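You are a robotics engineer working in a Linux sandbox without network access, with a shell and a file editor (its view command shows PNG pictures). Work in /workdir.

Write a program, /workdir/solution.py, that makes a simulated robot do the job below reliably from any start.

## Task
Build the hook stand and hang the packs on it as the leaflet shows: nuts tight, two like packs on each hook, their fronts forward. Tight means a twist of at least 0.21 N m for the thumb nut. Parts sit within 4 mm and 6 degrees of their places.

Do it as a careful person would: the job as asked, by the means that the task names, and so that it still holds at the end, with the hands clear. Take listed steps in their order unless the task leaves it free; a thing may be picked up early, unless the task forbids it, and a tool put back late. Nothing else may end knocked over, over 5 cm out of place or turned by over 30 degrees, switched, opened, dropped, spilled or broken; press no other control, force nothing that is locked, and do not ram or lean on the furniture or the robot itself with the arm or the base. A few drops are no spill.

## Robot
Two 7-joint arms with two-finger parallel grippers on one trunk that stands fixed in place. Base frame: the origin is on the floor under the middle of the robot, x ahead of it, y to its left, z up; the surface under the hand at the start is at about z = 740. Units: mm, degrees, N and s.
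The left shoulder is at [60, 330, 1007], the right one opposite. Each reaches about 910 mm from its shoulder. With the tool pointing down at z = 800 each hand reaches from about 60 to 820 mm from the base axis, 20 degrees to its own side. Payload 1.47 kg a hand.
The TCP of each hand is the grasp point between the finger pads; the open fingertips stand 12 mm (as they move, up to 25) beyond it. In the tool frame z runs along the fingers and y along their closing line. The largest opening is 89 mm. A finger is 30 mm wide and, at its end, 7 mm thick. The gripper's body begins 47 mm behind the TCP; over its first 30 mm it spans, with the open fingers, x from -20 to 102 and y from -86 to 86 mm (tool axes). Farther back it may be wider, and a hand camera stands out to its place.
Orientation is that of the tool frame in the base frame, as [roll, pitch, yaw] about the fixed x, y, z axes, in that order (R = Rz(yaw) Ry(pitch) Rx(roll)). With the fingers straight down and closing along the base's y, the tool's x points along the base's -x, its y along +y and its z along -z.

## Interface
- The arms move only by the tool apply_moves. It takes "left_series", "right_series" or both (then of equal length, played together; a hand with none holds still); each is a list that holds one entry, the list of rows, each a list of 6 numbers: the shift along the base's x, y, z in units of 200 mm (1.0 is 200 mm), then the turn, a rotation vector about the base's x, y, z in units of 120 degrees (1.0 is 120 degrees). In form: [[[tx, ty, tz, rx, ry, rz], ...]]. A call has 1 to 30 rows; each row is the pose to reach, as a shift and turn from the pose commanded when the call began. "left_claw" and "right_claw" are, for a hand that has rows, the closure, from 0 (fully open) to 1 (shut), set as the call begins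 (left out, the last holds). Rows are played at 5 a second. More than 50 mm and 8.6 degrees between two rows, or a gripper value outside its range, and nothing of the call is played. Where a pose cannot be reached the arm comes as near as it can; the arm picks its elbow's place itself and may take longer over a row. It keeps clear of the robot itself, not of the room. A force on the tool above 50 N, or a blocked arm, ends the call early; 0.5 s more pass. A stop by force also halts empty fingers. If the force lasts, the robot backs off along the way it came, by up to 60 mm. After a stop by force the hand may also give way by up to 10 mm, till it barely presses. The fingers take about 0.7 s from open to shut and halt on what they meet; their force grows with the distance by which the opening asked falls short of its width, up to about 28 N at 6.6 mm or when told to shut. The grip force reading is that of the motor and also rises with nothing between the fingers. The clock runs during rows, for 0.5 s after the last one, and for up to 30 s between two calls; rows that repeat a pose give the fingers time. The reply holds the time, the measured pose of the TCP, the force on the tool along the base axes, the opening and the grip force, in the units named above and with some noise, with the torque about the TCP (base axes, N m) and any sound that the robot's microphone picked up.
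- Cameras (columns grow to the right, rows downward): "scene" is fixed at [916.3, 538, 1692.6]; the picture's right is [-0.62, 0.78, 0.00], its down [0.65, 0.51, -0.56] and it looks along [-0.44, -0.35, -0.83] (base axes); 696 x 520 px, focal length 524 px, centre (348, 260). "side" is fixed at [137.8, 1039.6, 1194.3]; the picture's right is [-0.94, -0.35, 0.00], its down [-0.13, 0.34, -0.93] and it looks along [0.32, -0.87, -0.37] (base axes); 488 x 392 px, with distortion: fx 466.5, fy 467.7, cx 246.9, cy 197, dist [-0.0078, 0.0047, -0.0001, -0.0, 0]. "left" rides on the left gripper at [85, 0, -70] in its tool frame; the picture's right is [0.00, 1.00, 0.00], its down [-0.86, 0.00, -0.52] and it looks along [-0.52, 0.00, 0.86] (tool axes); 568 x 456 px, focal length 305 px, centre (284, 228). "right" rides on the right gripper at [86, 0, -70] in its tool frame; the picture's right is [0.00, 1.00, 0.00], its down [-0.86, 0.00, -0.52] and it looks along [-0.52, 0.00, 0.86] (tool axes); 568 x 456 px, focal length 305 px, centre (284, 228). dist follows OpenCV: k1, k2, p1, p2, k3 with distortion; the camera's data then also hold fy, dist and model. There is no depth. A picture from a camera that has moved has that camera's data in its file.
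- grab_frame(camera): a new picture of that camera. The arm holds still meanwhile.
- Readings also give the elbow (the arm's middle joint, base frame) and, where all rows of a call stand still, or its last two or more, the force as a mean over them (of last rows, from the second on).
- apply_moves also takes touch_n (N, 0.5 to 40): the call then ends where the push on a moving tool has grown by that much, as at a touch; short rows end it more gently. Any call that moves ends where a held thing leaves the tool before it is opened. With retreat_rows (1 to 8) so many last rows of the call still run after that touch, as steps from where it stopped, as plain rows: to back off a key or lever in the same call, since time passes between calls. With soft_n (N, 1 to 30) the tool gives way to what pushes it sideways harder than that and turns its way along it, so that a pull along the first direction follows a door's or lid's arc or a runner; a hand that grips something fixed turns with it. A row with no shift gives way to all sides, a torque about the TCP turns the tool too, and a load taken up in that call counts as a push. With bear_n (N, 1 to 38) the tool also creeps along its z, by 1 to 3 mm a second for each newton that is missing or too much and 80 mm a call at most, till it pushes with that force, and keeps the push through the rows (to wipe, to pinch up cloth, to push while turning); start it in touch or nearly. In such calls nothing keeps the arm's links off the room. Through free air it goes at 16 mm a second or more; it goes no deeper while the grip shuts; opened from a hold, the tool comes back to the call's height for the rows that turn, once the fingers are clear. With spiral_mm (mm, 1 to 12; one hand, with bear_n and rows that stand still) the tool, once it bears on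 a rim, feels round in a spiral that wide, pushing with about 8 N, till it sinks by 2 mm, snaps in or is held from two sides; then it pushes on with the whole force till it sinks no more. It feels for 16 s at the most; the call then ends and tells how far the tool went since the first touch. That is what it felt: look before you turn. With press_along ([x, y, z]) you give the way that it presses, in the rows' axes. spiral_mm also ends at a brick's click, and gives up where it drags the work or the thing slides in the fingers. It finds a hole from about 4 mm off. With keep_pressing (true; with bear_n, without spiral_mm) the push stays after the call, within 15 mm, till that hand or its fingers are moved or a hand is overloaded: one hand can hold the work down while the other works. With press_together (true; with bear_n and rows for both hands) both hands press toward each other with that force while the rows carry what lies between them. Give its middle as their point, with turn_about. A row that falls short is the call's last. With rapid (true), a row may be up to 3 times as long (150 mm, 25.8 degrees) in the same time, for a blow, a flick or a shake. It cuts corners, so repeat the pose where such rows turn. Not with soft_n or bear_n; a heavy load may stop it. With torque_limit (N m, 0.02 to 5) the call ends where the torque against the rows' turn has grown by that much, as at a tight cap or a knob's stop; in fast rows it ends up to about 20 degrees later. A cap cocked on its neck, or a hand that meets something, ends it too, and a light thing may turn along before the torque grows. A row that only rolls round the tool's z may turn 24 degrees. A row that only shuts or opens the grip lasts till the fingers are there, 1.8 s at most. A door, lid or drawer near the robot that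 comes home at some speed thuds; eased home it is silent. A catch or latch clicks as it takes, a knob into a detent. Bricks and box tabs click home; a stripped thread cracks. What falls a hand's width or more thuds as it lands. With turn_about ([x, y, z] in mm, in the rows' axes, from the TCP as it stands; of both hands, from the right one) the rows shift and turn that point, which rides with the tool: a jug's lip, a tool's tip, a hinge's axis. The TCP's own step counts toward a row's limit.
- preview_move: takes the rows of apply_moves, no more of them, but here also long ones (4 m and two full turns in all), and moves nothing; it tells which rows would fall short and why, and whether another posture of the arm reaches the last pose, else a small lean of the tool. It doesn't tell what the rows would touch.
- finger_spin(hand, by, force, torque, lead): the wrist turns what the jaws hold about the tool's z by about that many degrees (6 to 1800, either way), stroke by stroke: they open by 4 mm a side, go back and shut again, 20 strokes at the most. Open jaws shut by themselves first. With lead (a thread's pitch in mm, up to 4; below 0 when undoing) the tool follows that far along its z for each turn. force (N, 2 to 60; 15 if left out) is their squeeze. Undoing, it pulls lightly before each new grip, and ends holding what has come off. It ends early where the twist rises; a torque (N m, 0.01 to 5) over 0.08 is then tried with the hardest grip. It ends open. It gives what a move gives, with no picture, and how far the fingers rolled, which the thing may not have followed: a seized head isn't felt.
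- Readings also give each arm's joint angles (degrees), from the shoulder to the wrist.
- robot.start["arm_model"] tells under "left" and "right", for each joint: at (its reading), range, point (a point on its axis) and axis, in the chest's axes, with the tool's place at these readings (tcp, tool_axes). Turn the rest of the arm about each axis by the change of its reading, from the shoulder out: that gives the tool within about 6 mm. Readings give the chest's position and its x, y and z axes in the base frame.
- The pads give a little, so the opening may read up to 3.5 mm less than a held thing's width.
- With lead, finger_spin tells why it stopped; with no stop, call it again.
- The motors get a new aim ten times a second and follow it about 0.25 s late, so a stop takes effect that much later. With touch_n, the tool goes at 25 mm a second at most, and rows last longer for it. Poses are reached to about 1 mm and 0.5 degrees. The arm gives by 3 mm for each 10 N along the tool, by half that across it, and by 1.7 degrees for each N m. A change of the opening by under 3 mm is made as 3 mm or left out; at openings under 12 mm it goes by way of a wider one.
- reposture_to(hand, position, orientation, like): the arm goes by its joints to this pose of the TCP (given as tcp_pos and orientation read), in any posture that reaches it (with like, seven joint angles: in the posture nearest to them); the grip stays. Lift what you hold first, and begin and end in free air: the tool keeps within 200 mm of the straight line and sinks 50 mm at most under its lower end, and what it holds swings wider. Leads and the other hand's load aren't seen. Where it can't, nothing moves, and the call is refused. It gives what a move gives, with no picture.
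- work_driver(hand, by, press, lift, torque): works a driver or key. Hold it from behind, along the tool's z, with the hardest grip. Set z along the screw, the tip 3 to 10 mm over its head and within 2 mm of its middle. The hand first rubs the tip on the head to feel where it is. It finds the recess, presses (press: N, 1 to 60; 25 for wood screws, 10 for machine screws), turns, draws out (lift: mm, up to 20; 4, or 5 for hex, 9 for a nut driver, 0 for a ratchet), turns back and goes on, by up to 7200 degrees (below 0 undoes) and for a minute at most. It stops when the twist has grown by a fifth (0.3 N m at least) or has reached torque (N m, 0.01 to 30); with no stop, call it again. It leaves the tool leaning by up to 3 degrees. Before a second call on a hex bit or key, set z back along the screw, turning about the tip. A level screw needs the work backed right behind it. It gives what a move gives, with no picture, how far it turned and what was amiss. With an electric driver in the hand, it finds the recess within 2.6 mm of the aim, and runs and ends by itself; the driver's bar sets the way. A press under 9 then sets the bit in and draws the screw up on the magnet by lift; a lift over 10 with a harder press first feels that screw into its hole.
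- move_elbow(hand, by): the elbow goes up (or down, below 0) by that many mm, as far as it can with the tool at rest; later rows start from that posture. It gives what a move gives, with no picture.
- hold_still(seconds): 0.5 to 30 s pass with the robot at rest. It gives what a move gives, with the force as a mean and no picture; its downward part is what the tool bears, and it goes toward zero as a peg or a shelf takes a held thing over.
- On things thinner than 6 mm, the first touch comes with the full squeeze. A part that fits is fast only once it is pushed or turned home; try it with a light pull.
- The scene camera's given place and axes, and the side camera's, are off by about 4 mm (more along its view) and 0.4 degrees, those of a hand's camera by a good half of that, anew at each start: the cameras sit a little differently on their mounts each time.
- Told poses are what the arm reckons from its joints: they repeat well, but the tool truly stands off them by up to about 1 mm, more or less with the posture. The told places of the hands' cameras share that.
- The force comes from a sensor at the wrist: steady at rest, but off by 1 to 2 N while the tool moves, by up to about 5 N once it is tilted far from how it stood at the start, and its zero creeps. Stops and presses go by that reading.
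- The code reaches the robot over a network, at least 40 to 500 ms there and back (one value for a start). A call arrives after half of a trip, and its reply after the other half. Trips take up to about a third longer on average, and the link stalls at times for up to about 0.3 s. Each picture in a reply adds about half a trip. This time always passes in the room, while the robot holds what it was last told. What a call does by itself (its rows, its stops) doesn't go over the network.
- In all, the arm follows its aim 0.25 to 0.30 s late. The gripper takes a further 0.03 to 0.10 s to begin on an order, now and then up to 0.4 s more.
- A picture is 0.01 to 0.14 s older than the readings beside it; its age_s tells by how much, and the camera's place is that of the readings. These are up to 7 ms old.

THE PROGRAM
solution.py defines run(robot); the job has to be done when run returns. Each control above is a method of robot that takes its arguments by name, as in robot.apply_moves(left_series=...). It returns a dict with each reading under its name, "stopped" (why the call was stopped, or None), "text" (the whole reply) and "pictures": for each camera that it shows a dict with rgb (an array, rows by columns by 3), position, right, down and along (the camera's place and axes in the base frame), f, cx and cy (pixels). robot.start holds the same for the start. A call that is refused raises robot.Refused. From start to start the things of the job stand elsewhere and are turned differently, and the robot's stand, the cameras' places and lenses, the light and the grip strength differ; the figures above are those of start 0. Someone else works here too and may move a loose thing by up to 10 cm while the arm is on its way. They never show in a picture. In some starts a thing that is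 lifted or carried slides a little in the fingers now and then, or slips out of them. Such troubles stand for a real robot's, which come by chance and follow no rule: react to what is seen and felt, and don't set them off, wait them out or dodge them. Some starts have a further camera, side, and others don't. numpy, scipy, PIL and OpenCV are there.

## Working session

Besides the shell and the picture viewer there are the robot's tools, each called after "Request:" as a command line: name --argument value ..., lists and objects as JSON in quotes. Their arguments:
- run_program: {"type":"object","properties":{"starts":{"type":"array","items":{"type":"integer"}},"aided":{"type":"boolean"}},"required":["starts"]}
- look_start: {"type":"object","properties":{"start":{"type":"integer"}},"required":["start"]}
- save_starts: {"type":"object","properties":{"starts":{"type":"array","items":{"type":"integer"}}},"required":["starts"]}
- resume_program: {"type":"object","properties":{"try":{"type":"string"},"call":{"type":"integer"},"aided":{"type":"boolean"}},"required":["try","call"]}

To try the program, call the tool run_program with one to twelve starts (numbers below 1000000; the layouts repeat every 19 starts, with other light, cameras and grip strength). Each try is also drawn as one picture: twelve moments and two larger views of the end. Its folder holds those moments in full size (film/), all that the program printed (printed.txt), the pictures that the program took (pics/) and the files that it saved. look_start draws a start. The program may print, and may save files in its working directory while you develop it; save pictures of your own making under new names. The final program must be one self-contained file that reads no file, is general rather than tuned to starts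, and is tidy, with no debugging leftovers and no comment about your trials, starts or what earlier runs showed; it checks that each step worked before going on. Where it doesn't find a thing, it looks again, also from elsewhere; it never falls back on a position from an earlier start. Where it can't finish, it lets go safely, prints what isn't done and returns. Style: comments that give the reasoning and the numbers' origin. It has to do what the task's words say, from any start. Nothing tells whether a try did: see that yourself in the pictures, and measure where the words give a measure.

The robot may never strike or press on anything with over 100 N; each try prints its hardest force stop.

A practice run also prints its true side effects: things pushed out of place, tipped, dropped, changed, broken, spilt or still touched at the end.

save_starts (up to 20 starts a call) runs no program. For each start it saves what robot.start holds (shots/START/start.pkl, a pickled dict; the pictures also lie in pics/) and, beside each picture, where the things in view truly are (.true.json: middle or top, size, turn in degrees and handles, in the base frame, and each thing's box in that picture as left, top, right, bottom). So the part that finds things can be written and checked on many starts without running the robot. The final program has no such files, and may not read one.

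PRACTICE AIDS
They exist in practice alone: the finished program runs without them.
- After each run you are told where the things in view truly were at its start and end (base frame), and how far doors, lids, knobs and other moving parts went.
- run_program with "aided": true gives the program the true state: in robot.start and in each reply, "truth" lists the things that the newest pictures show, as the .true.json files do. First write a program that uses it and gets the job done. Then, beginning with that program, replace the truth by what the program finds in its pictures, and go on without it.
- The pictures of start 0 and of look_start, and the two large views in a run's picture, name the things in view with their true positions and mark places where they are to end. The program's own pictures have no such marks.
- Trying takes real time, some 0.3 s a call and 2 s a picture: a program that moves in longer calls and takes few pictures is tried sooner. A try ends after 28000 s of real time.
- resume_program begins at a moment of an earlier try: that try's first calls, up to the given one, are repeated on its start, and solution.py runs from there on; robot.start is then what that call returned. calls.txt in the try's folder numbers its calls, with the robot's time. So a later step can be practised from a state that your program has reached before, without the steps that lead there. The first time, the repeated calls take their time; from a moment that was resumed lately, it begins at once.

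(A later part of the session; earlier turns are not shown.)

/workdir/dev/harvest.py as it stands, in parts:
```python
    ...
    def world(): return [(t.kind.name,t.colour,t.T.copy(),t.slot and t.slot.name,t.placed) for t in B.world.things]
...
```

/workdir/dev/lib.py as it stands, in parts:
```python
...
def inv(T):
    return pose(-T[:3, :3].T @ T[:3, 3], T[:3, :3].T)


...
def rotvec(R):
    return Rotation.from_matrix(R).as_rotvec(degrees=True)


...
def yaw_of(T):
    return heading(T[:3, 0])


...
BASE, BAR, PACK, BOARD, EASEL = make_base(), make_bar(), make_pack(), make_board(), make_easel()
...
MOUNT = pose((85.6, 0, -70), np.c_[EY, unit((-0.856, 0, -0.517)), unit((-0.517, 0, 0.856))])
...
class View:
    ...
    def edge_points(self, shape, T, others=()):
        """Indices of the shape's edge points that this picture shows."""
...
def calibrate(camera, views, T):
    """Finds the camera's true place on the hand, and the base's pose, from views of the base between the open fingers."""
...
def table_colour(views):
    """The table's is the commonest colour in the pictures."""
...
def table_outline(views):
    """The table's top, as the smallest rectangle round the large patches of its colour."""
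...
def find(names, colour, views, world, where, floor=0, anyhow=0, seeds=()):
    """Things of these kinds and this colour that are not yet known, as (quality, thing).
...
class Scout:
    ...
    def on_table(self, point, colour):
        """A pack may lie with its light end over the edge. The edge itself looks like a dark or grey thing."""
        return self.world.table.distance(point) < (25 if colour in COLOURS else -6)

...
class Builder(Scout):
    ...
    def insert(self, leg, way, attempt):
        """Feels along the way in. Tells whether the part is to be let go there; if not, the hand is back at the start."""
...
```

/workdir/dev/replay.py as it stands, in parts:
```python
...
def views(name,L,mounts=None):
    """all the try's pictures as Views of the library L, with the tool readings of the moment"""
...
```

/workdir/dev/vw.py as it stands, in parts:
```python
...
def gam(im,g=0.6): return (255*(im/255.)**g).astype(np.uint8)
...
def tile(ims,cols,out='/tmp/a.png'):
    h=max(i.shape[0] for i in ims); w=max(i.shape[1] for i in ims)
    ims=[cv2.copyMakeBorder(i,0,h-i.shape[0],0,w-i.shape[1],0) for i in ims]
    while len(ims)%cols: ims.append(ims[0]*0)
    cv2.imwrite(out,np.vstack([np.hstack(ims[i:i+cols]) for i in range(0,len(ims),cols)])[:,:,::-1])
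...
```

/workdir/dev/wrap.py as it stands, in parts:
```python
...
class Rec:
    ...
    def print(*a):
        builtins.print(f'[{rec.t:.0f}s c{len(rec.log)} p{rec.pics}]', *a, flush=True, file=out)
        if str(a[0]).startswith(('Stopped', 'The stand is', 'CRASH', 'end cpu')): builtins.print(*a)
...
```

```bash
cd /workdir && cat src/d_find.py
```

```text
# ---------------------------------------------------------------- finding things by their colour and outline
# Colours are logarithms of red and blue over green, less those of the table, which takes out the light and the cast.

HUES = {'pink': (37, 17), 'purple': (71, 17), 'blue': (120, 25), 'yellow': (-81, 16), 'green': (-118, 21)}
GRID = 3.0
GRID_X, GRID_Y = np.arange(150, 1100, GRID), np.arange(-800, 800, GRID)


def ramp(x, low, high):
    return np.clip((x - low) / (high - low), 0, 1)


def log_colours(view):
    return np.log(cv2.GaussianBlur(view.rgb.astype(np.float32), (0, 0), 0.9) + 3)


def table_colour(views):
    """The table's is the commonest colour in the pictures."""
    c = np.vstack([log_colours(v)[::6, ::6][~covered(v)[::6, ::6]] for v in views])
    tint = c[:, ::2] - c[:, 1:2]
    counts, r, b = np.histogram2d(*tint.T, bins=80, range=((-0.4, 0.4), (-0.6, 0.2)))
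    i, j = np.unravel_index(ndimage.gaussian_filter(counts, 1.5).argmax(), counts.shape)
    return np.median(c[norm(tint - (r[i], b[j])) < 0.04], 0)


def covered(view, bodies=None):
    """The pixels that these bodies take up (by default the fingers)."""
    if bodies is None:
        if view.fingers is None:
            view.fingers = covered(view, [(view.hand, view.tool)])
        return view.fingers
    uv = np.stack(np.meshgrid(*[np.arange(1.5, n, 4) for n in view.size]), -1)
    rays, hit = view.rays(uv.reshape(-1, 2)), np.zeros(uv.shape[:2], np.uint8)
    for shape, T in bodies:
        hit |= np.isfinite(shape.entry(T, view.origin, rays, 3.0)).reshape(hit.shape)
    return cv2.resize(hit, tuple(view.size), interpolation=cv2.INTER_NEAREST) > 0


def colour_map(view, colour):
    """For each pixel, from 0 to 1, how well it has the colour. The view keeps the last such map."""
    if colour != view.colour:
        c = log_colours(view) - view.camera.table
        red, blue, bright = c[..., 0] - c[..., 1], c[..., 2] - c[..., 1], c.mean(-1)
        depth, hue = np.hypot(red, blue), np.degrees(np.arctan2(blue, red))
        if colour in HUES:
            m = ramp(depth, 0.24, 0.4) * ramp(HUES[colour][1] - np.abs(hue - HUES[colour][0]), -2, 2)
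        elif colour == 'wood':
            m = ramp(red, 0.06, 0.11) * ramp(blue, 0.1, 0.04) * ramp(blue / np.maximum(red, 0.01), -3.2, -2.4)
        elif colour == 'table':
            m = ramp(depth, 0.1, 0.06) * ramp(bright, -0.9, -0.7)
        elif colour == 'grey':
            m = ramp(depth, 0.45, 0.35) * ramp(bright, -1.0, -0.8)
        else:
            # Dark parts are darker than their surroundings and, unlike shadows, bluer.
            around = cv2.resize(bright, None, fx=0.125, fy=0.125, interpolation=cv2.INTER_AREA)
            around = cv2.morphologyEx(np.clip(around, -0.6, 0.1), cv2.MORPH_CLOSE, np.ones((15, 15)))
            darkness = cv2.resize(around, tuple(view.size)) - bright + 1.5 * np.minimum(blue, 0.25)
            m = ramp(darkness, 0.6, 0.9) * ramp(depth, 0.5, 0.38)
        if colour not in ('table', 'dark', 'grey'):
            # Labels and print are holes in the colour.
            m = np.maximum(m, ndimage.binary_fill_holes(m > 0.5) & (m <= 0.5))
        view.colour, view.map = colour, np.uint8(255 * m)
    return view.map / np.float32(255)


def silhouette(view, solids):
    """The pixels that these (solid, pose) pairs take up, with 2 mm to spare."""
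    mask = np.zeros(view.size[::-1], np.uint8)
    for solid, T in solids:
        V = carry(T, solid.V + 2 * unit(solid.V - solid.V.mean(0)))
        if carry(inv(view.T), V)[:, 2].min() > 20:
            cv2.fillConvexPoly(mask, cv2.convexHull(np.int32(view.project(V).round())), 1)
    return mask > 0


def evidence(view, colour, known, table=None):
    """+1 where a pixel has the colour and -1 where not; 0 where a known thing explains it or may be in the way."""
    e = 2 * colour_map(view, colour) - 1
    if table and colour in ('yellow', 'dark'):
        # The floor is yellowish and the room is dark, so these colours only count against the table's top.
        rows, columns = np.nonzero(e > 0)
        e[rows, columns] *= table.distance(view.on_level(np.c_[columns, rows], TABLE)) < -4
    e[covered(view) | covered(view, [(t.shape, t.T) for t in known if t.shape is EASEL])] = 0
    e[silhouette(view, [(s, t.T) for t in known if t.colour == colour for s in t.kind.marked])] = 0
    # Any thing has dark places, so there the dark colour tells nothing either way.
    e[silhouette(view, [(s, t.T) for t in known if t.kind.loose for s in t.shape.solids]) & ((e < 0) | (colour == 'dark'))] = 0
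    return e


def votes(views, maps, z):
    """For a grid of points at one height: the mean evidence of the pictures that see them."""
    total, seen = np.zeros((2, len(GRID_X), len(GRID_Y)), np.float32)
    for view, e in zip(views, maps):
        K = np.array([[view.f, 0, view.c[0]], [0, view.f, view.c[1]], [0, 0, 1]])
        H = K @ inv(view.T)[:3] @ np.array([[0, GRID, GRID_X[0]], [GRID, 0, GRID_Y[0]], [0, 0, z], [0, 0, 1]])
        ahead = H[2, 0] * np.arange(len(GRID_Y)) + H[2, 1] * np.arange(len(GRID_X))[:, None] + H[2, 2] > 30
        e = cv2.warpPerspective(e, H, total.shape[::-1], flags=cv2.INTER_LINEAR | cv2.WARP_INVERSE_MAP) * ahead
        total, seen = total + e, seen + (e != 0)
    return np.where(seen >= min(2, len(views)), total / np.maximum(seen, 1), -1)


def table_outline(views):
    """The table's top, as the smallest rectangle round the large patches of its colour."""
    top = votes(views, [evidence(v, 'table', []) for v in views], TABLE) > 0
    labels, _ = ndimage.label(cv2.morphologyEx(np.uint8(top), cv2.MORPH_OPEN, np.ones((15, 15))))
    i, j = np.nonzero((labels > 0) & (np.bincount(labels.ravel())[labels] * GRID ** 2 > 150 ** 2))
    corners = cv2.boxPoints(cv2.minAreaRect(np.float32(np.c_[GRID_X[i], GRID_Y[j]])))
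    return Solid(cv2.convexHull(corners)[:, 0], -1e4, 1e4)


def patches(views, maps, heights):
    """Middles of the places that have the colour from most sides, the largest first."""
    level = np.max([votes(views, maps, TABLE + z) for z in heights], 0)
    # Widening the patches bridges the bar's ribs.
    labels, _ = ndimage.label(ndimage.binary_dilation(level > 0.25))
    found = []
    for k, window in enumerate(ndimage.find_objects(labels), 1):
        weight = np.maximum(level[window], 0) ** 2 * (labels[window] == k)
        corner = np.array([GRID_X[window[0].start], GRID_Y[window[1].start]])
        found.append((weight.sum() * GRID ** 2, corner + GRID * np.array(ndimage.center_of_mass(weight))))
    return sorted(found, key=lambda f: -f[0])


def best_views(views, point, radius, bodies, count):
    """Indices of a few pictures that show the place well and from different sides."""
    P = point + 0.6 * radius * np.array([(0, 0, 0), (1, 0, 0), (-1, 0, 0), (0, 1, 0), (0, -1, 0)]) + 5 * EZ
    worth = np.array([v.sees(P, bodies).mean() ** 2 / norm(v.origin - point) for v in views])
    ways, chosen = unit([v.origin - point for v in views]), []
    while len(chosen) < count and worth.max() > 1e-4:
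        chosen.append(worth.argmax())
        worth = worth * (0.4 + 0.6 * ramp(norm(ways - ways[chosen[-1]]), 0, 0.7))
        worth[chosen] = 0
    return chosen


class Cutout:
    """The evidence round one point, at a size that suits a kind of thing."""

    def __init__(self, view, e, kind, point, reach):
        self.view, self.kind = view, kind
        self.mm = max(1.3, kind.radius / 45)
        self.zoom = norm(point - view.origin) / view.f / self.mm
        self.centre = view.project(point)
        self.half, self.room = int(1.4 * kind.radius / self.mm), int(1.8 * reach / self.mm)
        size = 2 * (self.half + self.room) + 1
        self.e = cv2.warpAffine(e, np.c_[self.zoom * np.eye(2), size // 2 - self.zoom * self.centre], (size, size))
        self.rate = (view.project(point + np.eye(3)) - self.centre) * self.zoom

    def outline(self, T, half):
        image = np.zeros((2 * half + 1,) * 2, np.float32)
        layers = [(solid.V, 1) for solid in self.kind.marked]
        if self.kind.shape is PACK and carry(inv(T), self.view.origin)[1] > 11:
            layers.append((PACK_BACK, 0))
        for V, shade in layers:
            uv = (self.view.project(carry(T, V)) - self.centre) * self.zoom + half
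            cv2.fillConvexPoly(image, cv2.convexHull(np.int32(uv * 16)), shade, cv2.LINE_8, 4)
        return image

    def gains(self, T, shifts):
        """The evidence (in square mm) inside the thing's outline, for each of these shifts from T."""
        sums = cv2.matchTemplate(self.e, self.outline(T, self.half), cv2.TM_CCORR)
        return sample(sums, (shifts @ self.rate + self.room)[None])[0] * self.mm ** 2

    def overlap(self, T):
        """What the thing's outline and the colour next to it have in common, and what they cover together."""
        inside = self.outline(T, self.half + self.room)
        near = cv2.dilate(inside, np.ones((9, 9)))
        if self.kind.shape is BAR:
            # The ribs also fit one pitch further along, so colour beyond the ends weighs heavily.
            for x in (HOOK_X[0] - HOOK_X[1], HOOK_X[1] - HOOK_X[0]):
                near += 4 * (near == 0) * self.outline(T @ pose(x * EX), self.half + self.room)
        has, told = np.maximum(self.e, 0), np.abs(self.e)
        return np.array([(inside * has).sum(), (inside * told + (near - inside) * has).sum()])


def wire_seen(T, views, others=()):
    """The share of a hook's wire that shows as a line in the pictures."""
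    P = carry(T, np.linspace(WIRE[0] + (0, -6, 0), WIRE[1], 20))
    seen = [0.0] * 6
    for view in views:
        Q = P[view.sees(P, list(others) + [(SADDLE, T)])]
        if len(Q):
            across = unit(np.cross(Q - view.origin, T[:3, 1]))
            c = view.shades(view.project(Q[:, None] + np.linspace(-5.5, 5.5, 12)[:, None] * across[:, None]))
            # A line stands out from both its sides; the edge of another thing does from one only.
            seen += list(ramp(np.minimum(*[norm(c[:, 3:-3] - c[:, [k]]) for k in (0, -1)]).max(1), 8, 22))
    return np.mean(seen)


def marks_seen(kind, T, colour, views, others=()):
    """From -1 to 1, how well the spots that tell a thing's sides apart agree with the pictures."""
    total, count = 0.0, 0.1
    for (points, normal, sign), view in itertools.product(kind.spots, views):
        P = carry(T, points)
        facing = unit(view.origin - P.mean(0)) @ T[:3, :3] @ normal
        P = P[view.sees(P, others)]
        if facing > 0.15 and len(P):
            total += sign * facing * (2 * sample(colour_map(view, colour), view.project(P)[None]) - 1).sum()
            count += facing * len(P)
    return total / count


def front_seen(T, views, others):
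    """Above 0 if a pack's front is where T has it, below 0 if it is reversed, and about 0 if the pictures do not tell.

    The glossy faces mirror their surroundings, which may hide or feign the colour, but does not feign the disc's rim.
    """
    total = 0.0
    for view, side in itertools.product(views, (-1, 1)):
        face = T @ pose((0, 10.9 * side, DISC_Z), FACING_FRONT)
        facing = side * unit(view.origin - face[:3, 3]) @ T[:3, 1]
        rims = []
        for z in (-3, 0, 3) if facing > 0.12 else ():
            inner, outer = (carry(face, np.c_[circle(DISC_R + d, 24) + (0, z), np.zeros(24)]) for d in (-2.5, 2.5))
            ok = view.sees(inner, others) & view.sees(outer, others)
            if ok.sum() >= 14:
                a, b = (view.shades(view.project(P[ok])[None])[0] for P in (inner, outer))
                rims.append(np.median(2 * np.log(a / b), 0).max())
        if rims:
            # A front's disc is over 20 % brighter than its ground in one channel; a back shows under 10 %, as glare may.
            total -= side * (ramp(max(rims), 0.13, 0.24) - 0.6 * ramp(max(rims), 0.09, 0.05) * ramp(facing, 0.18, 0.28))
    return total


def faced(T, views, others):
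    """A pack's pose, turned round if the pictures say so."""
    return T @ pose(R=turn(EZ, 180)) if front_seen(T, views, others) < -0.25 else T


def likely(kind, T, colour, views, others):
    """From 0 to 1: do the details fit this pose, and is there room for the thing?"""
    V = carry(T, kind.shape.V)
    depth = max([TABLE - V[:, 2].min()] + [-shape.distance(carry(inv(S), V)).min() for shape, S in others if shape is not EASEL])
    detail = wire_seen(T, views, others) if kind.shape is HOOK else marks_seen(kind, T, colour, views, others) if kind.spots else 1
    return (0.6 + 0.4 * detail) * (1 - 0.5 * ramp(depth, 3, 8))


def orientations(kind, anyhow):
    step = np.clip(600 / kind.radius, 4, 15) if kind.loose else 3.0
    for R in kind.rests:
        span = 360 / len(kind.alike) if abs(R[2, 2]) > 0.9 else 360
        yield from (turn(EZ, a) @ R for a in np.arange(0, span, step))
    if anyhow:
        yield from Rotation.random(anyhow, random_state=1).as_matrix()


def level_under(point, known):
    """The height of the table, the board or the base plate at a place."""
    for thing in known:
        if thing.shape in (BOARD, BASE):
            plate = thing.shape.solids[0]
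            if plate.distance(np.r_[carry(inv(thing.T), point)[:2], plate.V[:, 2].mean()]) < 0:
                return TABLE + plate.V[:, 2].max()
    return TABLE


def settle(kind, T, views, known, reaches=FINE):
    """Fits a loose thing. It is taken to lie flat on what is under it unless the pictures clearly say otherwise."""
    others = [(t.shape, t.T) for t in known]
    if not kind.loose:
        return fit(kind.shape, T, views, ON_TABLE, others, reaches)
    T, share = fit(kind.shape, T, views, ANY_WAY, others, reaches)
    up = max((R @ S[:3, :3] for R in kind.rests for S in kind.twins), key=lambda R: R[2] @ T[2, :3])[2]
    R = from_rotvec(unit(np.cross(T[:3, :3] @ up, EZ)) * angle(T[:3, :3] @ up, EZ)) @ T[:3, :3]
    middle = carry(T, kind.middle)
    flat = kind.resting(R, middle[:2], level_under(middle, known))
    if kind.differ(T, flat)[0] < 4 and kind.differ(T, flat)[1] < 8:
        flat, flat_share = fit(kind.shape, flat, views, ON_TABLE, others, FINE[1:])
        if flat_share > share - 0.05:
            return flat, flat_share
    return T, share


def floor_of(kind, T):
    """How far over the table a thing is to be sought again; 0 for one on the ground."""
    height = lowest(kind.shape, T) - TABLE
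    return height if height > 29 else 0


def match(kind, colour, xy, views, maps, known, floor=0, anyhow=0, seeds=()):
    """The pose near xy that best explains the pictures, and how well it does (0 to 1)."""
    others = [(t.shape, t.T) for t in known]
    level = TABLE + floor if floor else level_under(np.r_[xy, 0], known)
    point = np.r_[xy, level + min(kind.middle[2], 30)]
    chosen = best_views(views, point, kind.radius, others, 5)
    if not chosen:
        return None, 0.0
    reach = np.clip(0.7 * kind.radius, 20, 60)
    views, cutouts = [views[i] for i in chosen], [Cutout(views[i], maps[i], kind, point, reach + 15) for i in chosen]
    across = np.linspace(-reach, reach, 21)
    lifts = np.arange(-24 if floor else TABLE - level, 29, 4.0) if kind.loose else [0.0]
    shifts = np.array(list(itertools.product(across, across, lifts)))
    ranked = []
    for R in orientations(kind, anyhow):
        T = kind.resting(R, xy, level)
        centred = point - carry(T, kind.middle)
        # A picture in which something unknown hides the thing must not outvote the others.
        gains = sum(np.maximum(g, 0.2 * g) for g in (c.gains(shifted(T, centred), shifts - centred) for c in cutouts))
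        ranked.append((gains.max(), shifted(T, shifts[gains.argmax()])))
    ranked.sort(key=lambda r: -r[0])
    tried = []
    for gain, T in ranked:
        if len(tried) >= 8 + anyhow // 40 or gain < max((0.7 if len(tried) > 1 else 0.3) * ranked[0][0], 1.0):
            break
        if all(kind.differ(T, S)[1] >= 25 for S in tried):
            tried.append(T)
    best = None, 0.0
    for T in list(seeds) + tried:
        T, share = settle(kind, T, views, known, COARSE[1:])
        turns = [T @ S for S in kind.twins[:len(kind.twins) // len(kind.alike)]]
        detail, T = max(((likely(kind, S, colour, views, others), S) for S in turns), key=lambda d: d[0])
        common, both = sum(c.overlap(T) for c in cutouts)
        quality = share * detail * common / max(both, 1)
        if quality > best[1]:
            best = T, quality
    return best


def leaning_bars(views, maps, known):
    """A guess at a bar that leans in any way, from the largest green streak in each picture."""
    streaks, lines = [], []
    for view, e in zip(views, maps):
        labels, count = ndimage.label(ndimage.binary_dilation(e > 0.5, iterations=4))
        rows, columns = np.nonzero((labels == np.bincount(labels[e > 0.5], minlength=1).argmax()) & (e > 0.5))
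        if len(rows) > 300:
            rays = unit(view.rays(np.c_[columns, rows]))
            streaks.append((len(rows), view.origin, rays, np.linalg.svd(rays, full_matrices=False)[2][2]))
    # A streak spans a plane with its camera, and the bar lies where two such planes meet.
    for (_, a, A, m), (_, b, B, n) in itertools.combinations(sorted(streaks, key=lambda s: -s[0])[:6], 2):
        if abs(m @ n) < 0.96:
            d = unit(np.cross(m, n))
            P = np.vstack([o + rays * (normal @ (other - o)) / (rays @ normal)[:, None] for o, rays, other, normal in ((a, A, b, n), (b, B, a, m))])
            p = np.linalg.solve([m, n, d], [m @ a, n @ b, 0])
            first, last = np.percentile(P @ d, (1, 99))
            lines.append((abs(last - first - 2 * BAR.high[0]), p + (first + last) / 2 * d, d))
    guesses, others = [], [(t.shape, t.T) for t in known]
    for _, p, d in sorted(lines, key=lambda line: line[0])[:2]:
        y, near = unit(np.cross(EZ, d)), [views[i] for i in best_views(views, p, BAR.radius, others, 4)]
        guesses += [fit(BAR, pose(p, np.c_[d, y, np.cross(d, y)] @ turn(EX, a)) @ pose((x, 0, -BAR_TOP / 2)), near, ANY_WAY, others, COARSE[1:5])
                    for a, x in itertools.product(range(0, 360, 45), (-12, 0, 12)) if near]
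    return [T for T, share in sorted(guesses, key=lambda g: -g[1])[:1]]


# The heights over the table at which to sift for each kind, and the least area (square mm) that counts.
SIFT = {'board': ([8], 10000), 'base': ([7], 1000), 'easel': ([20, 26], 100), 'bar': ([8, 16, 24], 500),
        'hook': ([12, 22, 42], 60), 'nut': ([12, 22, 42], 60), 'pack': ([12, 24, 45, 66], 100)}
ON_STAND = 135.0                 # height of the bar and the wires over the table


def find(names, colour, views, world, where, floor=0, anyhow=0, seeds=()):
    """Things of these kinds and this colour that are not yet known, as (quality, thing).

    They are sought at the seeds and at points that pass where(); anyhow is the number of odd leans to try.
    """
    (heights, least), known = SIFT[names[0]], world.known()
    maps = [evidence(v, colour, known, world.table) for v in views]
    places = [(xy, floor, anyhow, []) for area, xy in patches(views, maps, np.add(heights, floor))
              if area > least and where(np.r_[xy, TABLE + 10])]
    if names == ['bar'] and anyhow:
        seeds = list(seeds) + leaning_bars(views, maps, known)
    found = []
    for xy, *how in [(T[:2, 3], floor_of(KINDS[names[0]], T), 0, [T]) for T in seeds] + places[:12]:
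        tries = [(KINDS[name], *match(KINDS[name], colour, xy, views, maps, known, *how)) for name in names]
        kind, T, quality = max(tries, key=lambda t: t[2])
        if T is not None:
            found.append((quality, Thing(kind, colour, T)))
    return sorted(found, key=lambda f: -f[0])


# A post is as grey as the base and takes on the colours round it, so it is sought by its long edges.

def long_edges(view, known, table):
    """Straight edges over the table that belong to no known thing, as the rays through their two ends."""
    flat = [t for t in known if t.shape in (BASE, BOARD)]
    taken = np.uint8(covered(view) | covered(view, [(t.shape, t.T) for t in known if t not in flat]))
    for t in flat:
        for uv in view.project(carry(t.T, t.shape.P[view.edge_points(t.shape, t.T)])):
            cv2.circle(taken, np.int32(uv.round()), 3, 1, -1)
    found = cv2.createLineSegmentDetector(quant=1.2).detect(np.uint8(view.image.mean(-1) / 66))[0]
    ends = np.reshape([] if found is None else found, (-1, 2, 2))
    ends = ends[(norm(ends[:, 0] - ends[:, 1]) > 25) & (table.distance(view.on_level(ends, TABLE)).min(1) < -10)]
    return view.rays(np.reshape([e for e in ends if sample(taken, np.linspace(*e, 10)[None]).mean() < 0.4], (-1, 2, 2)))


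def shared_edges(views, known, table):
    """The middles and directions of the edges that two pictures share, the longest first."""
    found = []
    for (a, A), (b, B) in itertools.combinations([(v.origin, long_edges(v, known, table)) for v in views], 2):
        # An edge spans a plane with its camera. The rays through its ends meet the other edge's plane in two points.
        m, n = (unit(np.cross(rays[:, 0], rays[:, 1])) for rays in (A, B))
        i, j = np.nonzero(np.abs(m @ n.T) < 0.985)
        P = np.concatenate([o + rays * ((normal @ (other - o))[:, None, None] / (rays @ normal[..., None] + 1e-9))
                            for o, rays, other, normal in ((a, A[i], b, n[j]), (b, B[j], a, m[i]))], 1)
        d = unit(np.cross(m[i], n[j]))
        s = np.sort((P @ d[..., None]).reshape(-1, 2, 2))
        common, whole = s[..., 1].min(1) - s[..., 0].max(1), np.ptp(s, (1, 2))
        ok = (common > 20) & (whole < POST_TOP) & (np.abs(P[..., 2] - TABLE - 80).max(1) < 90) & (table.distance(P).max(1) < 30)
        found += zip(common[ok] ** 2 / whole[ok], P[ok].mean(1), d[ok])
    edges = []
    for _, p, d in sorted(found, key=lambda f: -f[0]):
        if all(norm(np.cross(p - q, e)) > 4 or abs(d @ e) < 0.99 for q, e in edges):
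            edges.append((p, d))
    return edges


def post_quality(T, share, views, known):
    """A post is grey, and it rests on something. Only when it is upright can it be in a holder or a socket."""
    others, upright = [(t.shape, t.T) for t in known], tilt_of(T) < 5
    room = min([lowest(POST, T) - (level_under(T[:3, 3], known) if upright else TABLE)]
               + [gap(POST, T, shape, S, 12) for shape, S in others if not (upright and shape in (BASE, BOARD))])
    # A picture of a whole post has some 250 edge points; a few of them fit anywhere.
    seen = ramp(sum(len(v.edge_points(POST, T, others)) for v in views), 100, 350)
    return share * seen * (0.35 + 0.2 * marks_seen(KINDS['post'], T, 'grey', views, others)) * (1 - 0.5 * ramp(abs(room), 3, 8))


def match_post(guesses, views, known):
    """The best pose for a post from these guesses, and its quality. Its long edges also fit when it is shifted or reversed."""
    kind, others = KINDS['post'], [(t.shape, t.T) for t in known]
    views = [views[i] for i in best_views(views, carry(guesses[0], kind.middle), kind.radius, others, 4)]
    fits = [fit(POST, T, views, ANY_WAY, others, COARSE[2:5]) for T in guesses if views]
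    T, share = max(fits, key=lambda f: f[1], default=(guesses[0], 0))
    if share < 0.25:
        return T, 0.0
    shifts = [T @ pose((kind.middle[2] + z) * EZ, turn(EX, a)) @ pose(-kind.middle) for z in range(-50, 51, 5) for a in (0, 180)]
    shifts.sort(key=lambda S: -post_quality(*fit(POST, S, views, ANY_WAY, others, (3,)), views, known))
    fits = [settle(kind, S, views, known) for S in shifts[:4]]
    return max(((T, post_quality(T, share, views, known)) for T, share in fits), key=lambda f: f[1])


def best_post(edges, views, known):
    """The post that best explains one of the longest edges, as (quality, thing)."""
    found = [(np.eye(4), 0.0)]
    for p, d in edges[:12]:
        x = unit(np.cross(d, EZ) + 1e-6 * EX)
        # The edge may be any of the four, and the post rolled in any way.
        frames = [pose(p, np.c_[x, np.cross(d, x), d] @ turn(EZ, a)) for a in range(0, 360, 45)]
        found.append(match_post([T @ pose((8, 8, -POST_SHOULDER / 2)) for T in frames], views, known))
    T, quality = max(found, key=lambda f: f[1])
    # The best of so many tries is flattered by chance.
    return 0.8 * quality, Thing(KINDS['post'], 'grey', T)


def find_posts(views, world, seeds, *without):
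    """Posts as (quality, thing), as long as more are asked for: those at the seeds, one in the open, one against the easel."""
    for T, quality in sorted((match_post([T], views, world.known(*without)) for T in seeds), key=lambda f: -f[1]):
        yield quality, Thing(KINDS['post'], 'grey', T)
    known = world.known(*without)
    yield best_post(shared_edges(views, known, world.table), views, known)
    for easel in (t for t in known if t.shape is EASEL):
        # The leaflet's print has edges too, but they lie in its face.
        edges = shared_edges(views, world.known(easel, *without), world.table)
        yield best_post([(p, d) for p, d in edges if 6 < EASEL.distance(carry(inv(easel.T), p)) < 80], views, known)
```

```bash
cd /workdir && cat src/h_build.py
```

```text
# ---------------------------------------------------------------- the job

TIGHT = 0.3                      # N m; the task asks for 0.21, and the wrist's reading is not exact
SQUEEZE = 8.0                    # asking for 6.6 mm less than a thing's width gives the full grip
PATIENCE = 12                    # setbacks at one slot before giving up


class Builder(Scout):
    def __init__(self, robot):
        super().__init__(robot)
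        self.failures = []

    # ---- choosing

    def planner(self, thing, mates=()):
        """Changing arms takes time, and so does measuring again what the other arm has seen."""
        costs = {arm: 5.0 * (arm is not self.active) + 3.0 * (thing.seen_by is not arm)
                 + 2.0 * any(m.thing.seen_by is not arm for m in mates) for arm in self.arms}
        return Planner(self.world, thing, costs, self.failures)

    def parts_for(self, slot):
        return [slot.thing] if slot.thing else [t for t in self.all(slot.kind.name) if t.colour == slot.colour and not t.slot]

    def choose(self, slot):
        """The next leg toward filling a slot."""
        things = self.parts_for(slot)
        # What lies on the base goes first, while it can still be reached.
        first = [t for t in things if gap(t.shape, t.T, BASE, self.base.T, 5) < 5]
        for group in (first, [t for t in things if t not in first]):
            planners = [self.planner(t, slot.mates) for t in sorted(group, key=lambda t: t.seen_by is None)]
            leg = cheapest(p.leg(p.thing.T, slot) for p in planners) or next(filter(None, (p.first_leg(slot) for p in planners)), None)
            if leg:
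                return leg
        for thing in things:
            leg = self.make_room(thing, slot) or (not thing.slot and self.planner(thing).drag())
            if leg:
                return leg
            thing.seen_by = None
        slot.misfits += 2 * bool(slot.thing)
        raise Trouble(f'no grip brings a part to the place of the {slot.name}')

    def make_room(self, thing, slot):
        """A leg that takes away a loose thing which is in the way, of the slot or of the part."""
        def free(*without):
            planner = self.planner(thing)
            planner.world = World(self.world.known(*without), self.world.table)
            return planner.possible(place)

        place = thing.T if self.planner(thing).possible(slot) else slot
        points = [slot.poses()[-1][:3, 3], thing.middle]
        near = {t: t.shape.distance(carry(inv(t.T), points[place is not slot])) for t in self.world.known(thing) if t.kind.loose and not t.slot}
        near = sorted((t for t in near if near[t] < 150), key=near.get)
        if near and free(*near):
            # One that is enough by itself comes first.
            for blocker in itertools.chain(filter(free, near), near):
                leg = self.planner(blocker).aside(points)
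                if leg:
                    return leg
        return None

    # ---- handling

    def pick(self, leg):
        arm, thing, width = leg.arm, leg.thing, leg.grip.width
        self.go(arm, backed(thing.T @ leg.before @ leg.grip.G, leg.hover), leg.wide)
        # Things may have been moved while the arm was on its way.
        view = arm.look()
        if not (self.remeasure(thing, [view]) and self.watch([view], thing)):
            thing.seen_by = None
            raise Trouble(f'the {thing} or a neighbour has moved')
        if thing.shape is PACK and front_seen(thing.T, [view], self.world.bodies(thing)) < -0.7:
            thing.T = thing.T @ pose(R=turn(EZ, 180))
            raise Trouble(f'the {thing} faces the other way')
        thing.T, thing.seen_by = thing.T @ leg.before, None
        tool = thing.T @ leg.grip.G
        arm.move(backed(tool, 40), tool, pace=5, touch_n=5)
        if apart(arm.T, tool)[0] < 2.5:
            arm.grip(width - SQUEEZE)
        if not -4.5 < arm.opening - width < 2.5:
            self.back_off(leg)
            raise Trouble(f'the fingers did not get hold of the {thing}')
        arm.load = Load(thing, inv(thing.T) @ arm.T, width)
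        if thing.slot:
            thing.slot.misfits += 1
            thing.slot.thing = thing.slot = None

    def back_off(self, leg):
        arm, arm.load = leg.arm, None
        arm.grip(leg.wide)
        arm.move(backed(arm.aim, leg.hover), pace=10)
        self.claim(leg.thing)

    def lift(self, leg):
        """Takes the load from where it lies, gently; if it is held fast, it is left there."""
        arm, crossing = leg.arm, self.world.caught(leg.thing)
        if crossing:
            self.free_wire(arm, leg.thing.T, crossing)
        start = arm.aim
        if not arm.move(*[shifted(start, d) for d in leg.away], pace=8, touch_n=8):
            arm.move(start, pace=5, touch_n=8)
            self.back_off(leg)
            raise Trouble(f'the {leg.thing} does not come free')

    @staticmethod
    def free_wire(arm, T, crossing):
        """A wire that lies through the rail binds when it is lifted slowly, so it is drawn out in one short stroke.

        Where the saddle is right against the rail, the wire is first tipped, and the stroke leads away from the rail.
        """
        if crossing[1] < -30:
            arm.play([shifted(arm.aim, 60 * EZ - 10 * T[:3, 1])] * 3, rapid=True)
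        else:
            arm.move(shifted(arm.aim, 5 * EZ), shifted(turned(arm.aim, turn(T[:3, 0], 7), carry(T, crossing)), 5 * EZ), pace=4)
            arm.play([shifted(arm.aim, 35 * EZ + 22 * T[:3, 1])] * 3)

    @staticmethod
    def in_fingers(load, views):
        """The load's pose by pictures that share one pose of the tool, the share of its edges found, and whether it has moved.

        Its weight may have slid it between the pads, or swung it round them.
        """
        tool, shape = views[0].tool, close_shape(load.thing)
        taken, closing, pads = tool @ inv(load.G), tool[:3, 1], carry(tool, (0, 0, 15))
        # The pictures hardly tell a shift along the line of sight, so the load is only free to go downward.
        across = unit(np.cross(closing, 0.01 * tool[:3, 2] - EZ))
        axes = np.c_[across, closing, np.cross(across, closing)]
        best = fit(shape, taken, views, IN_FINGERS, axes=axes)
        seeds = [shifted(turned(taken, turn(closing, a), pads), down * axes[:, 2])
                 for down, a in itertools.product((0, 2.5, 5, 8, 11, 14), (0, -5, 5, -10, 10, -16, 16))]
        other = max((fit(shape, S, views, IN_FINGERS, reaches=COARSE[3:], axes=axes) for S in seeds), key=lambda f: f[1])
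        T, share = other if other[1] > best[1] + 0.1 else best
        # Smaller changes than these are within the error of this measurement.
        return T, share, norm(carry(inv(T), pads) - carry(inv(taken), pads)) > 1.4 or apart(T, taken)[1] > 2.8

    def check_grip(self, arm, view, doubt):
        """Measures how the load lies in the fingers, and tells whether it is seen there."""
        load, here = arm.load, arm.aim
        T, share, slid = self.in_fingers(load, [view])
        if slid or doubt or share < SEEN:
            # An edge behind the load can pass for one of its own, but not in a second picture from a little way off.
            arm.move(shifted(here, 15 * EZ), shifted(here, 25 * EZ + 20 * here[:3, 1]), pace=5, touch_n=5)
            second = arm.look()
            arm.move(shifted(here, 15 * EZ), here, pace=5, touch_n=5)
            second.tool = view.tool
            T, share, slid = self.in_fingers(load, [view, second])
        if slid and share > SEEN:
            load.G = inv(T) @ view.tool
            load.thing.T = arm.T @ inv(load.G)
        return share > SEEN

    def insert(self, leg, way, attempt):
        """Feels along the way in. Tells whether the part is to be let go there; if not, the hand is back at the start."""
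        arm, threading = leg.arm, leg.goal.mates and leg.thing.shape is PACK
        # A pack must not push the light stand about. Other parts are aimed 3 mm deep, which presses them home with 5 N.
        ahead = way if threading else way[:-1] + [shifted(way[-1], -3 * EZ)]
        arm.move(*ahead, pace=3.0, touch_n=2.5 + attempt if threading else 7)
        stop, short = arm.T, way[-1][:3, 3] - arm.T[:3, 3]
        if (norm(short) if threading else -short[2]) < leg.goal.slack:
            return True
        passed = sum(apart(T, way[-1])[0] > norm(short) for T in way)
        arm.move(between(stop, way[max(passed, 1) - 1], 0.3), pace=2)
        if arm.move(*way[max(passed, 1) - 1::-1], pace=4, touch_n=5):
            return False
        # What does not come back has taken hold; pulling at it would drag the stand.
        arm.move(stop, pace=3, touch_n=5)
        return True

    def place(self, leg):
        arm, goal, thing = leg.arm, leg.goal, leg.thing

        def way():
            return [P @ leg.after @ arm.load.G for P in goal.carried()]

        for attempt in range(6):
            if apart(arm.aim, way()[0])[0] > 8 or apart(arm.aim, way()[0])[1] > 4:
                self.go(arm, way()[0])
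            view = arm.look()
            if not self.check_grip(arm, view, attempt > 1) and goal.mates:
                raise Trouble(f'the {thing} is not seen in the fingers as it was taken')
            if self.world.hand_room(leg.grip.width, line(way(), 15), [thing]) < 0.3 or arm.joints.solve(way()[-1], 2) is None:
                raise Trouble(f'the {thing} has slid too far in the fingers')
            if not all([self.remeasure(m.thing, [view]) for m in goal.mates]):
                self.check_stand(arm, goal)
            elif apart(arm.aim, way()[0])[0] < 8:
                # If the aim was not good enough, the next tries go a little round it.
                side = 0.6 * attempt * turn(EZ, 137 * attempt) @ EX if attempt > 1 else 0 * EX
                if self.insert(leg, [shifted(T, side) for T in way()], attempt):
                    return
        raise Trouble(f'the {thing} does not go in')

    def check_stand(self, arm, slot):
        """The stand may have shifted."""
        for thing in dict.fromkeys([self.base] + [m.thing for m in slot.mates]):
            self.examine(arm, thing)

    def let_go(self, leg):
        arm, thing = leg.arm, leg.thing
        # The bent arm would spring forward as the fingers open, so the push is eased first.
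        if apart(arm.aim, arm.T)[0] > 1.5:
            arm.move(between(arm.T, arm.aim, 0.25))
        for hook in leg.goal.mates if thing.shape is PACK else ():
            hook.thing.T = sagged(hook.thing.T)
        arm.load, thing.T = None, leg.goal.poses()[-1]
        if leg.goal.mates:
            thing.slot, thing.placed, leg.goal.thing = leg.goal, False, thing
        if thing.shape is NUT and leg.goal.mates:
            self.tighten(arm, leg.goal)
        else:
            arm.grip(leg.release)
        arm.move(backed(arm.aim, 15), pace=5)
        arm.move(backed(arm.aim, HOVER - 15), pace=20)

    def tighten(self, arm, slot):
        """Runs the nut down its M6 stud (1 mm a turn); one call gets about two and a half of the six turns done."""
        seat = slot.poses()[-1][2, 3]
        for _ in range(6):
            arm.call('finger_spin', by=1800, lead=1.0, torque=TIGHT)
            slot.fast = 'torque asked for' in arm.stopped
            if slot.fast:
                return
            # The fingers ride up on the nut. At this height their tips are on its rim and clear of the bar's ribs.
            arm.move(shifted(arm.aim, (seat + 34 - arm.aim[2, 3]) * EZ), pace=2, touch_n=5)

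    def transfer(self, leg):
        arm, thing, start = leg.arm, leg.thing, leg.thing.T
        nudge = thing.slot is leg.goal and thing.shape in (PACK, NUT) and apart(start, leg.goal.poses()[-1])[1] < 60
        self.failures += [(arm, P @ S @ leg.grip.G) for P, S in ((start, leg.before), (leg.goal.poses()[-1], leg.after))]
        self.pick(leg)
        if nudge and thing.shape is NUT:
            # A nut that may be on the thread is never pulled; it is only set on it and turned further.
            arm.move(shifted(arm.aim, leg.goal.poses()[-1][:3, 3] - thing.T[:3, 3]), pace=2.5, touch_n=6)
        elif nudge:
            # A pack that is on its hook already is only lifted off the wire and moved along it.
            arm.move(shifted(arm.aim, (HOLE_R - WIRE_R) * EZ), leg.goal.carried()[-1] @ arm.load.G, pace=2.5, touch_n=6)
        else:
            self.lift(leg)
            self.place(leg)
        del self.failures[-2:]
        self.let_go(leg)
        self.examine(arm, thing)

    def drag(self, leg):
        """Presses on the thing with about 5 N, and slides it along; the pads hold better than the table does."""
        arm, thing, tool = leg.arm, leg.thing, leg.thing.T @ leg.grip.G
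        over, thing.seen_by = shifted(tool, 12 * EZ), None
        self.failures.append((arm, tool))
        self.go(arm, backed(over, leg.hover), 0)
        if arm.move(over, pace=5, touch_n=5) and not arm.move(shifted(tool, -8 * EZ), pace=1, touch_n=3):
            # A nut tips on its narrow foot if it is pressed hard or drawn fast.
            press, pace = (0.8, 2) if thing.shape is NUT else (1.6, 4)
            start = shifted(arm.T, -press * EZ)
            arm.move(start)
            arm.move(shifted(start, leg.away[0]), pace=pace, touch_n=10)
            thing.T = shifted(thing.T, (arm.T - start)[:3, 3] * (1, 1, 0))
        over = shifted(arm.aim, 10 * EZ)
        arm.move(over, backed(over, HOVER), pace=5, touch_n=8)
        self.examine(arm, thing)

    def lay_down(self, arm):
        """Puts the load on a free spot; where there is none, it is lowered till it touches."""
        thing = arm.load.thing
        leg = self.planner(thing).lay_down(arm)
        if leg:
            self.go(arm, leg.goal.poses()[0] @ leg.after @ arm.load.G)
        arm.move(shifted(arm.aim, (TABLE - 20 - lowest(thing.shape, thing.T)) * EZ), pace=3, touch_n=4)
        arm.load, thing.seen_by = None, None
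        arm.grip(arm.opening + 14)
        arm.move(backed(arm.aim, HOVER), pace=10)

    # ---- the whole

    def look_round(self, offset):
        views = self.survey(offset)
        if not self.base:
            self.find_base(views)
        if self.base:
            self.take_stock(views, 300 if offset else 0)

    def prepare(self):
        """Finds the things. After two surveys the work begins even if a part is missing; it is sought again when it is due."""
        self.wake()
        for offset in (0, 30, 60):
            self.attempt(lambda: self.look_round(offset))
            if self.all('easel') and (offset or not any(self.missing(*item) for item in STOCK)):
                self.slots = leaflet_steps(self.base)
                return
        raise Trouble('the base or the leaflet is not to be found')

    def advance(self, slot):
        """One step toward filling a slot: a measurement, or a move of one thing."""
        things = self.parts_for(slot)
        if not things:
            self.look_round(15 + 15 * (slot.troubles % 4))
            raise Trouble(f'there was no part for the {slot.name}')
        # What seems to lie oddly, or has given trouble, gets a close look before any plan is made.
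        for thing in things:
            if thing.seen_by is None and (slot.troubles or thing.slot or tilt_of(thing.T) > 20):
                arm = self.viewer(thing)
                return self.examine(arm, thing) if arm else self.lose(thing)
        leg = self.choose(slot)
        for thing in [m.thing for m in leg.goal.mates] + [leg.thing]:
            if thing.seen_by is not leg.arm:
                then = backed(thing.T @ leg.before @ leg.grip.G, leg.hover) if thing is leg.thing else None
                return self.examine(leg.arm, thing, then)
        return self.transfer(leg) if leg.grip.width else self.drag(leg)

    def tidy_up(self):
        """After a setback: empties the hand, and finds what is lost."""
        for arm in self.arms:
            if arm.load:
                self.lay_down(arm)
        while self.lost:
            self.search(self.lost[0])

    def attempt(self, step):
        """Runs a step. Tells whether it went without trouble."""
        try:
            self.tidy_up()
            step()
            return True
        except Dropped as trouble:
            print(f'Setback: {trouble}.')
            self.lose(trouble.thing)
        except Trouble as trouble:
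            print(f'Setback: {trouble}.')
        return False

    def review(self):
        """Looks at the whole stand once more; a later part may have disturbed an earlier one."""
        arm = self.active
        views = self.look_at(arm, self.all('bar')[0], (260, 320), 4)
        # A part that is gone frees the one under it, so the last come first.
        for thing in [slot.thing for slot in self.slots[::-1] if slot.thing]:
            T, share = fit(close_shape(thing), thing.T, views, SEATED, self.world.bodies(thing), COARSE[2:])
            off, twist = thing.kind.differ(T, thing.T)
            if share < SEEN or off > 2.5 or twist > 4:
                self.examine(arm, thing)

    def open_slots(self):
        return [s for s in self.slots if not (s.thing and s.thing.placed)]

    def build(self):
        for _ in range(3):
            while self.open_slots():
                slot = self.open_slots()[0]
                slot.steps += 1
                slot.troubles += not self.attempt(lambda: self.advance(slot))
                if slot.troubles > PATIENCE or slot.steps > 6 * PATIENCE:
                    raise Trouble(f'the {slot.name} cannot be put in place')
            if self.attempt(self.review) and not self.open_slots():
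                return


def run(robot):
    builder = Builder(robot)
    try:
        builder.prepare()
        builder.build()
    except Trouble as trouble:
        print(f'Stopped: {trouble}.')
    builder.lost = []
    for _ in range(3):
        if builder.attempt(builder.park):
            break
    undone = [s.name for s in builder.slots if s in builder.open_slots() or not s.within()] if builder.slots else ['everything']
    print('Not done: ' + ', '.join(undone) + '.' if undone else 'The stand is built and all packs hang on it.')
```

```bash
cd /workdir && python3 dev/t_stock.py 029_start321; cat dev/film.py; cat dev/vw.py; grep -h "Setback\|not where" runs/029_*/log.txt | sed 's/^\[[^]]*\] //' | sort | uniq -c | sort -rn
```

```text
029_start321 NO BASE
import sys,glob,cv2,numpy as np
sys.path.insert(0,'/workdir/dev')
from vw import *
ims=[]
for a in sys.argv[1:]:
    name,k=a.split(':'); fs=sorted(glob.glob(f'/workdir/runs/{name}/'+('film/*.png' if k[0]=='f' else 'pics/*.png')))
    if k[0]=='f': f=fs[int(k[1:])]
    else:
        from replay import Replay
        f=Replay(name).files[int(k)]
    print(f); im=gam(cv2.imread(f)[...,::-1],.7); cv2.putText(im,a,(4,16),0,.5,(255,255,0),1); ims.append(im)
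tile(ims,min(len(ims),3) if len(ims)!=4 else 2)
import cv2,numpy as np,pickle
def gam(im,g=0.6): return (255*(im/255.)**g).astype(np.uint8)
def proj(pic,P):
    d=np.asarray(P,float)-pic['position']; z=d@pic['along']
    return np.stack([pic['cx']+pic['f']*(d@pic['right'])/z,pic['cy']+pic['f']*(d@pic['down'])/z],-1)
def tile(ims,cols,out='/tmp/a.png'):
    h=max(i.shape[0] for i in ims); w=max(i.shape[1] for i in ims)
    ims=[cv2.copyMakeBorder(i,0,h-i.shape[0],0,w-i.shape[1],0) for i in ims]
    while len(ims)%cols: ims.append(ims[0]*0)
    cv2.imwrite(out,np.vstack([np.hstack(ims[i:i+cols]) for i in range(0,len(ims),cols)])[:,:,::-1])
def crop(pic,c,half,sc,label='',g=0.55,rot=True):
    u,v=c
    M=np.array([[sc,0,-sc*(u-half)],[0,sc,-sc*(v-half)]],float)
    im=cv2.warpAffine(gam(pic['rgb'],g),M,(int(2*half*sc),int(2*half*sc)),flags=cv2.INTER_CUBIC)
    if rot: im=im[::-1,::-1].copy()
    cv2.putText(im,label,(4,16),0,.5,(255,255,0),1)
    return im
      3 The nut is not where it was.
      2 The blue pack is not where it was.
      2 Setback: the nut slipped out of the fingers.
      2 Setback: the blue pack slipped out of the fingers.
      1 The yellow pack is not where it was.
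      1 The hook is not where it was.
      1 Setback: the yellow pack slipped out of the fingers.
      1 Setback: the nut or a neighbour has moved.
      1 Setback: the nut has to be sought.
      1 Setback: the hook has to be sought.
      1 Setback: the fingers did not get hold of the nut.
      1 Setback: the fingers did not get hold of the hook.
```

View /workdir/runs/029_start321/pics/000_scene.png

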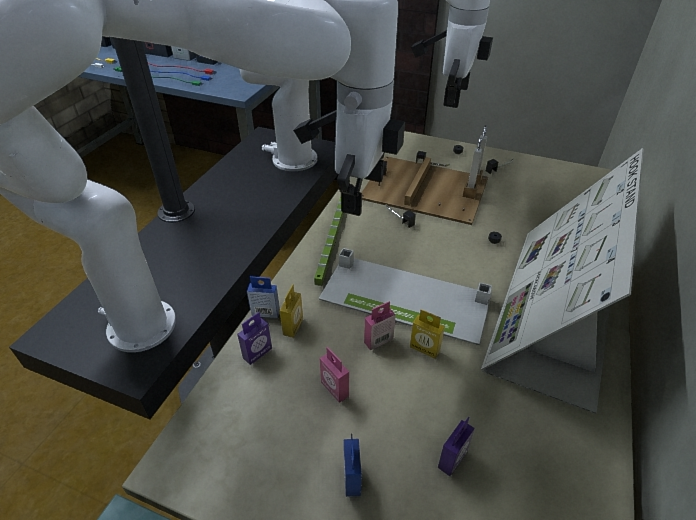

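```bash
cd /workdir && cat > /tmp/t321.py <<'EOF'
import sys; sys.path.insert(0,'/workdir/dev')
from replay import *
import lib as L
from lib import *
name=sys.argv[1]
vs,cams,R=views(name,L); vs=vs[:20]; start=R.start
print([v.name for v in vs])
class S: pass
S.start=start; B=Builder(S)
for a in B.arms: a.camera=cams[a.name]; a.camera.table=table_colour([v for v in vs if v.name==a.name]); print(a.name,a.camera.table)
B.world.table=table_outline(vs); print(B.world.table.V[:4,:2].round())
print([t for t in start['truth'] if 'base' in t['name']])
for q,b in find(['base'],'green',vs,B.world,lambda p:B.on_table(p,'green')):
    print(round(q,2),b.T[:3,3].round(1),round(yaw_of(b.T),1))
    for arm in B.arms:
        w=[v for v in vs if v.camera is arm.camera and len(v.edge_points(BASE,b.T))>80]
        print('   ',arm.name,len(w),end=' ')
        if len(w)>2:
            T,share=calibrate(arm.camera,w,b.T); print(round(share,2),T[:3,3].round(1),round(yaw_of(T),1),(inv(MOUNT)@arm.camera.mount)[:3,3].round(1),rotvec((inv(MOUNT)@arm.camera.mount)[:3,:3]).round(2)); arm.camera.mount=MOUNT
        else: print()
tile([cv2.resize(gam(v.rgb),None,fx=.6,fy=.6) for v in vs],5)
EOF
python3 /tmp/t321.py 029_start321
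```

```text
['left', 'left', 'left', 'left', 'left', 'left', 'left', 'left', 'left', 'left', 'right', 'right', 'right', 'right', 'right', 'right', 'right', 'right', 'right', 'right']
left [4.6354055 4.5648947 4.375435 ]
right [4.6056175 4.587581  4.418134 ]
[[ 231.  613.]
 [ 231. -590.]
 [ 933. -590.]
 [ 933.  613.]]
[{'name': 'hook stand base', 'centre': [507.0, -70.0, 759.0], 'size': [324.0, 140.0, 39.0], 'yaw': 1.0, 'tilt': 0, 'foot_top_z': [740.0, 779.0]}]
0.13 [237.4  84.9 740. ] 102.0
    left 7 0.34 [236.4  74.6 740. ] 102.3 [-0.9  1.3  3.5] [-0.56  0.03 -0.46]
    right 7 0.25 [234.7  90.3 740. ] 102.1 [ 0.8 -0.4  1. ] [-0.77  0.28 -0.15]
```

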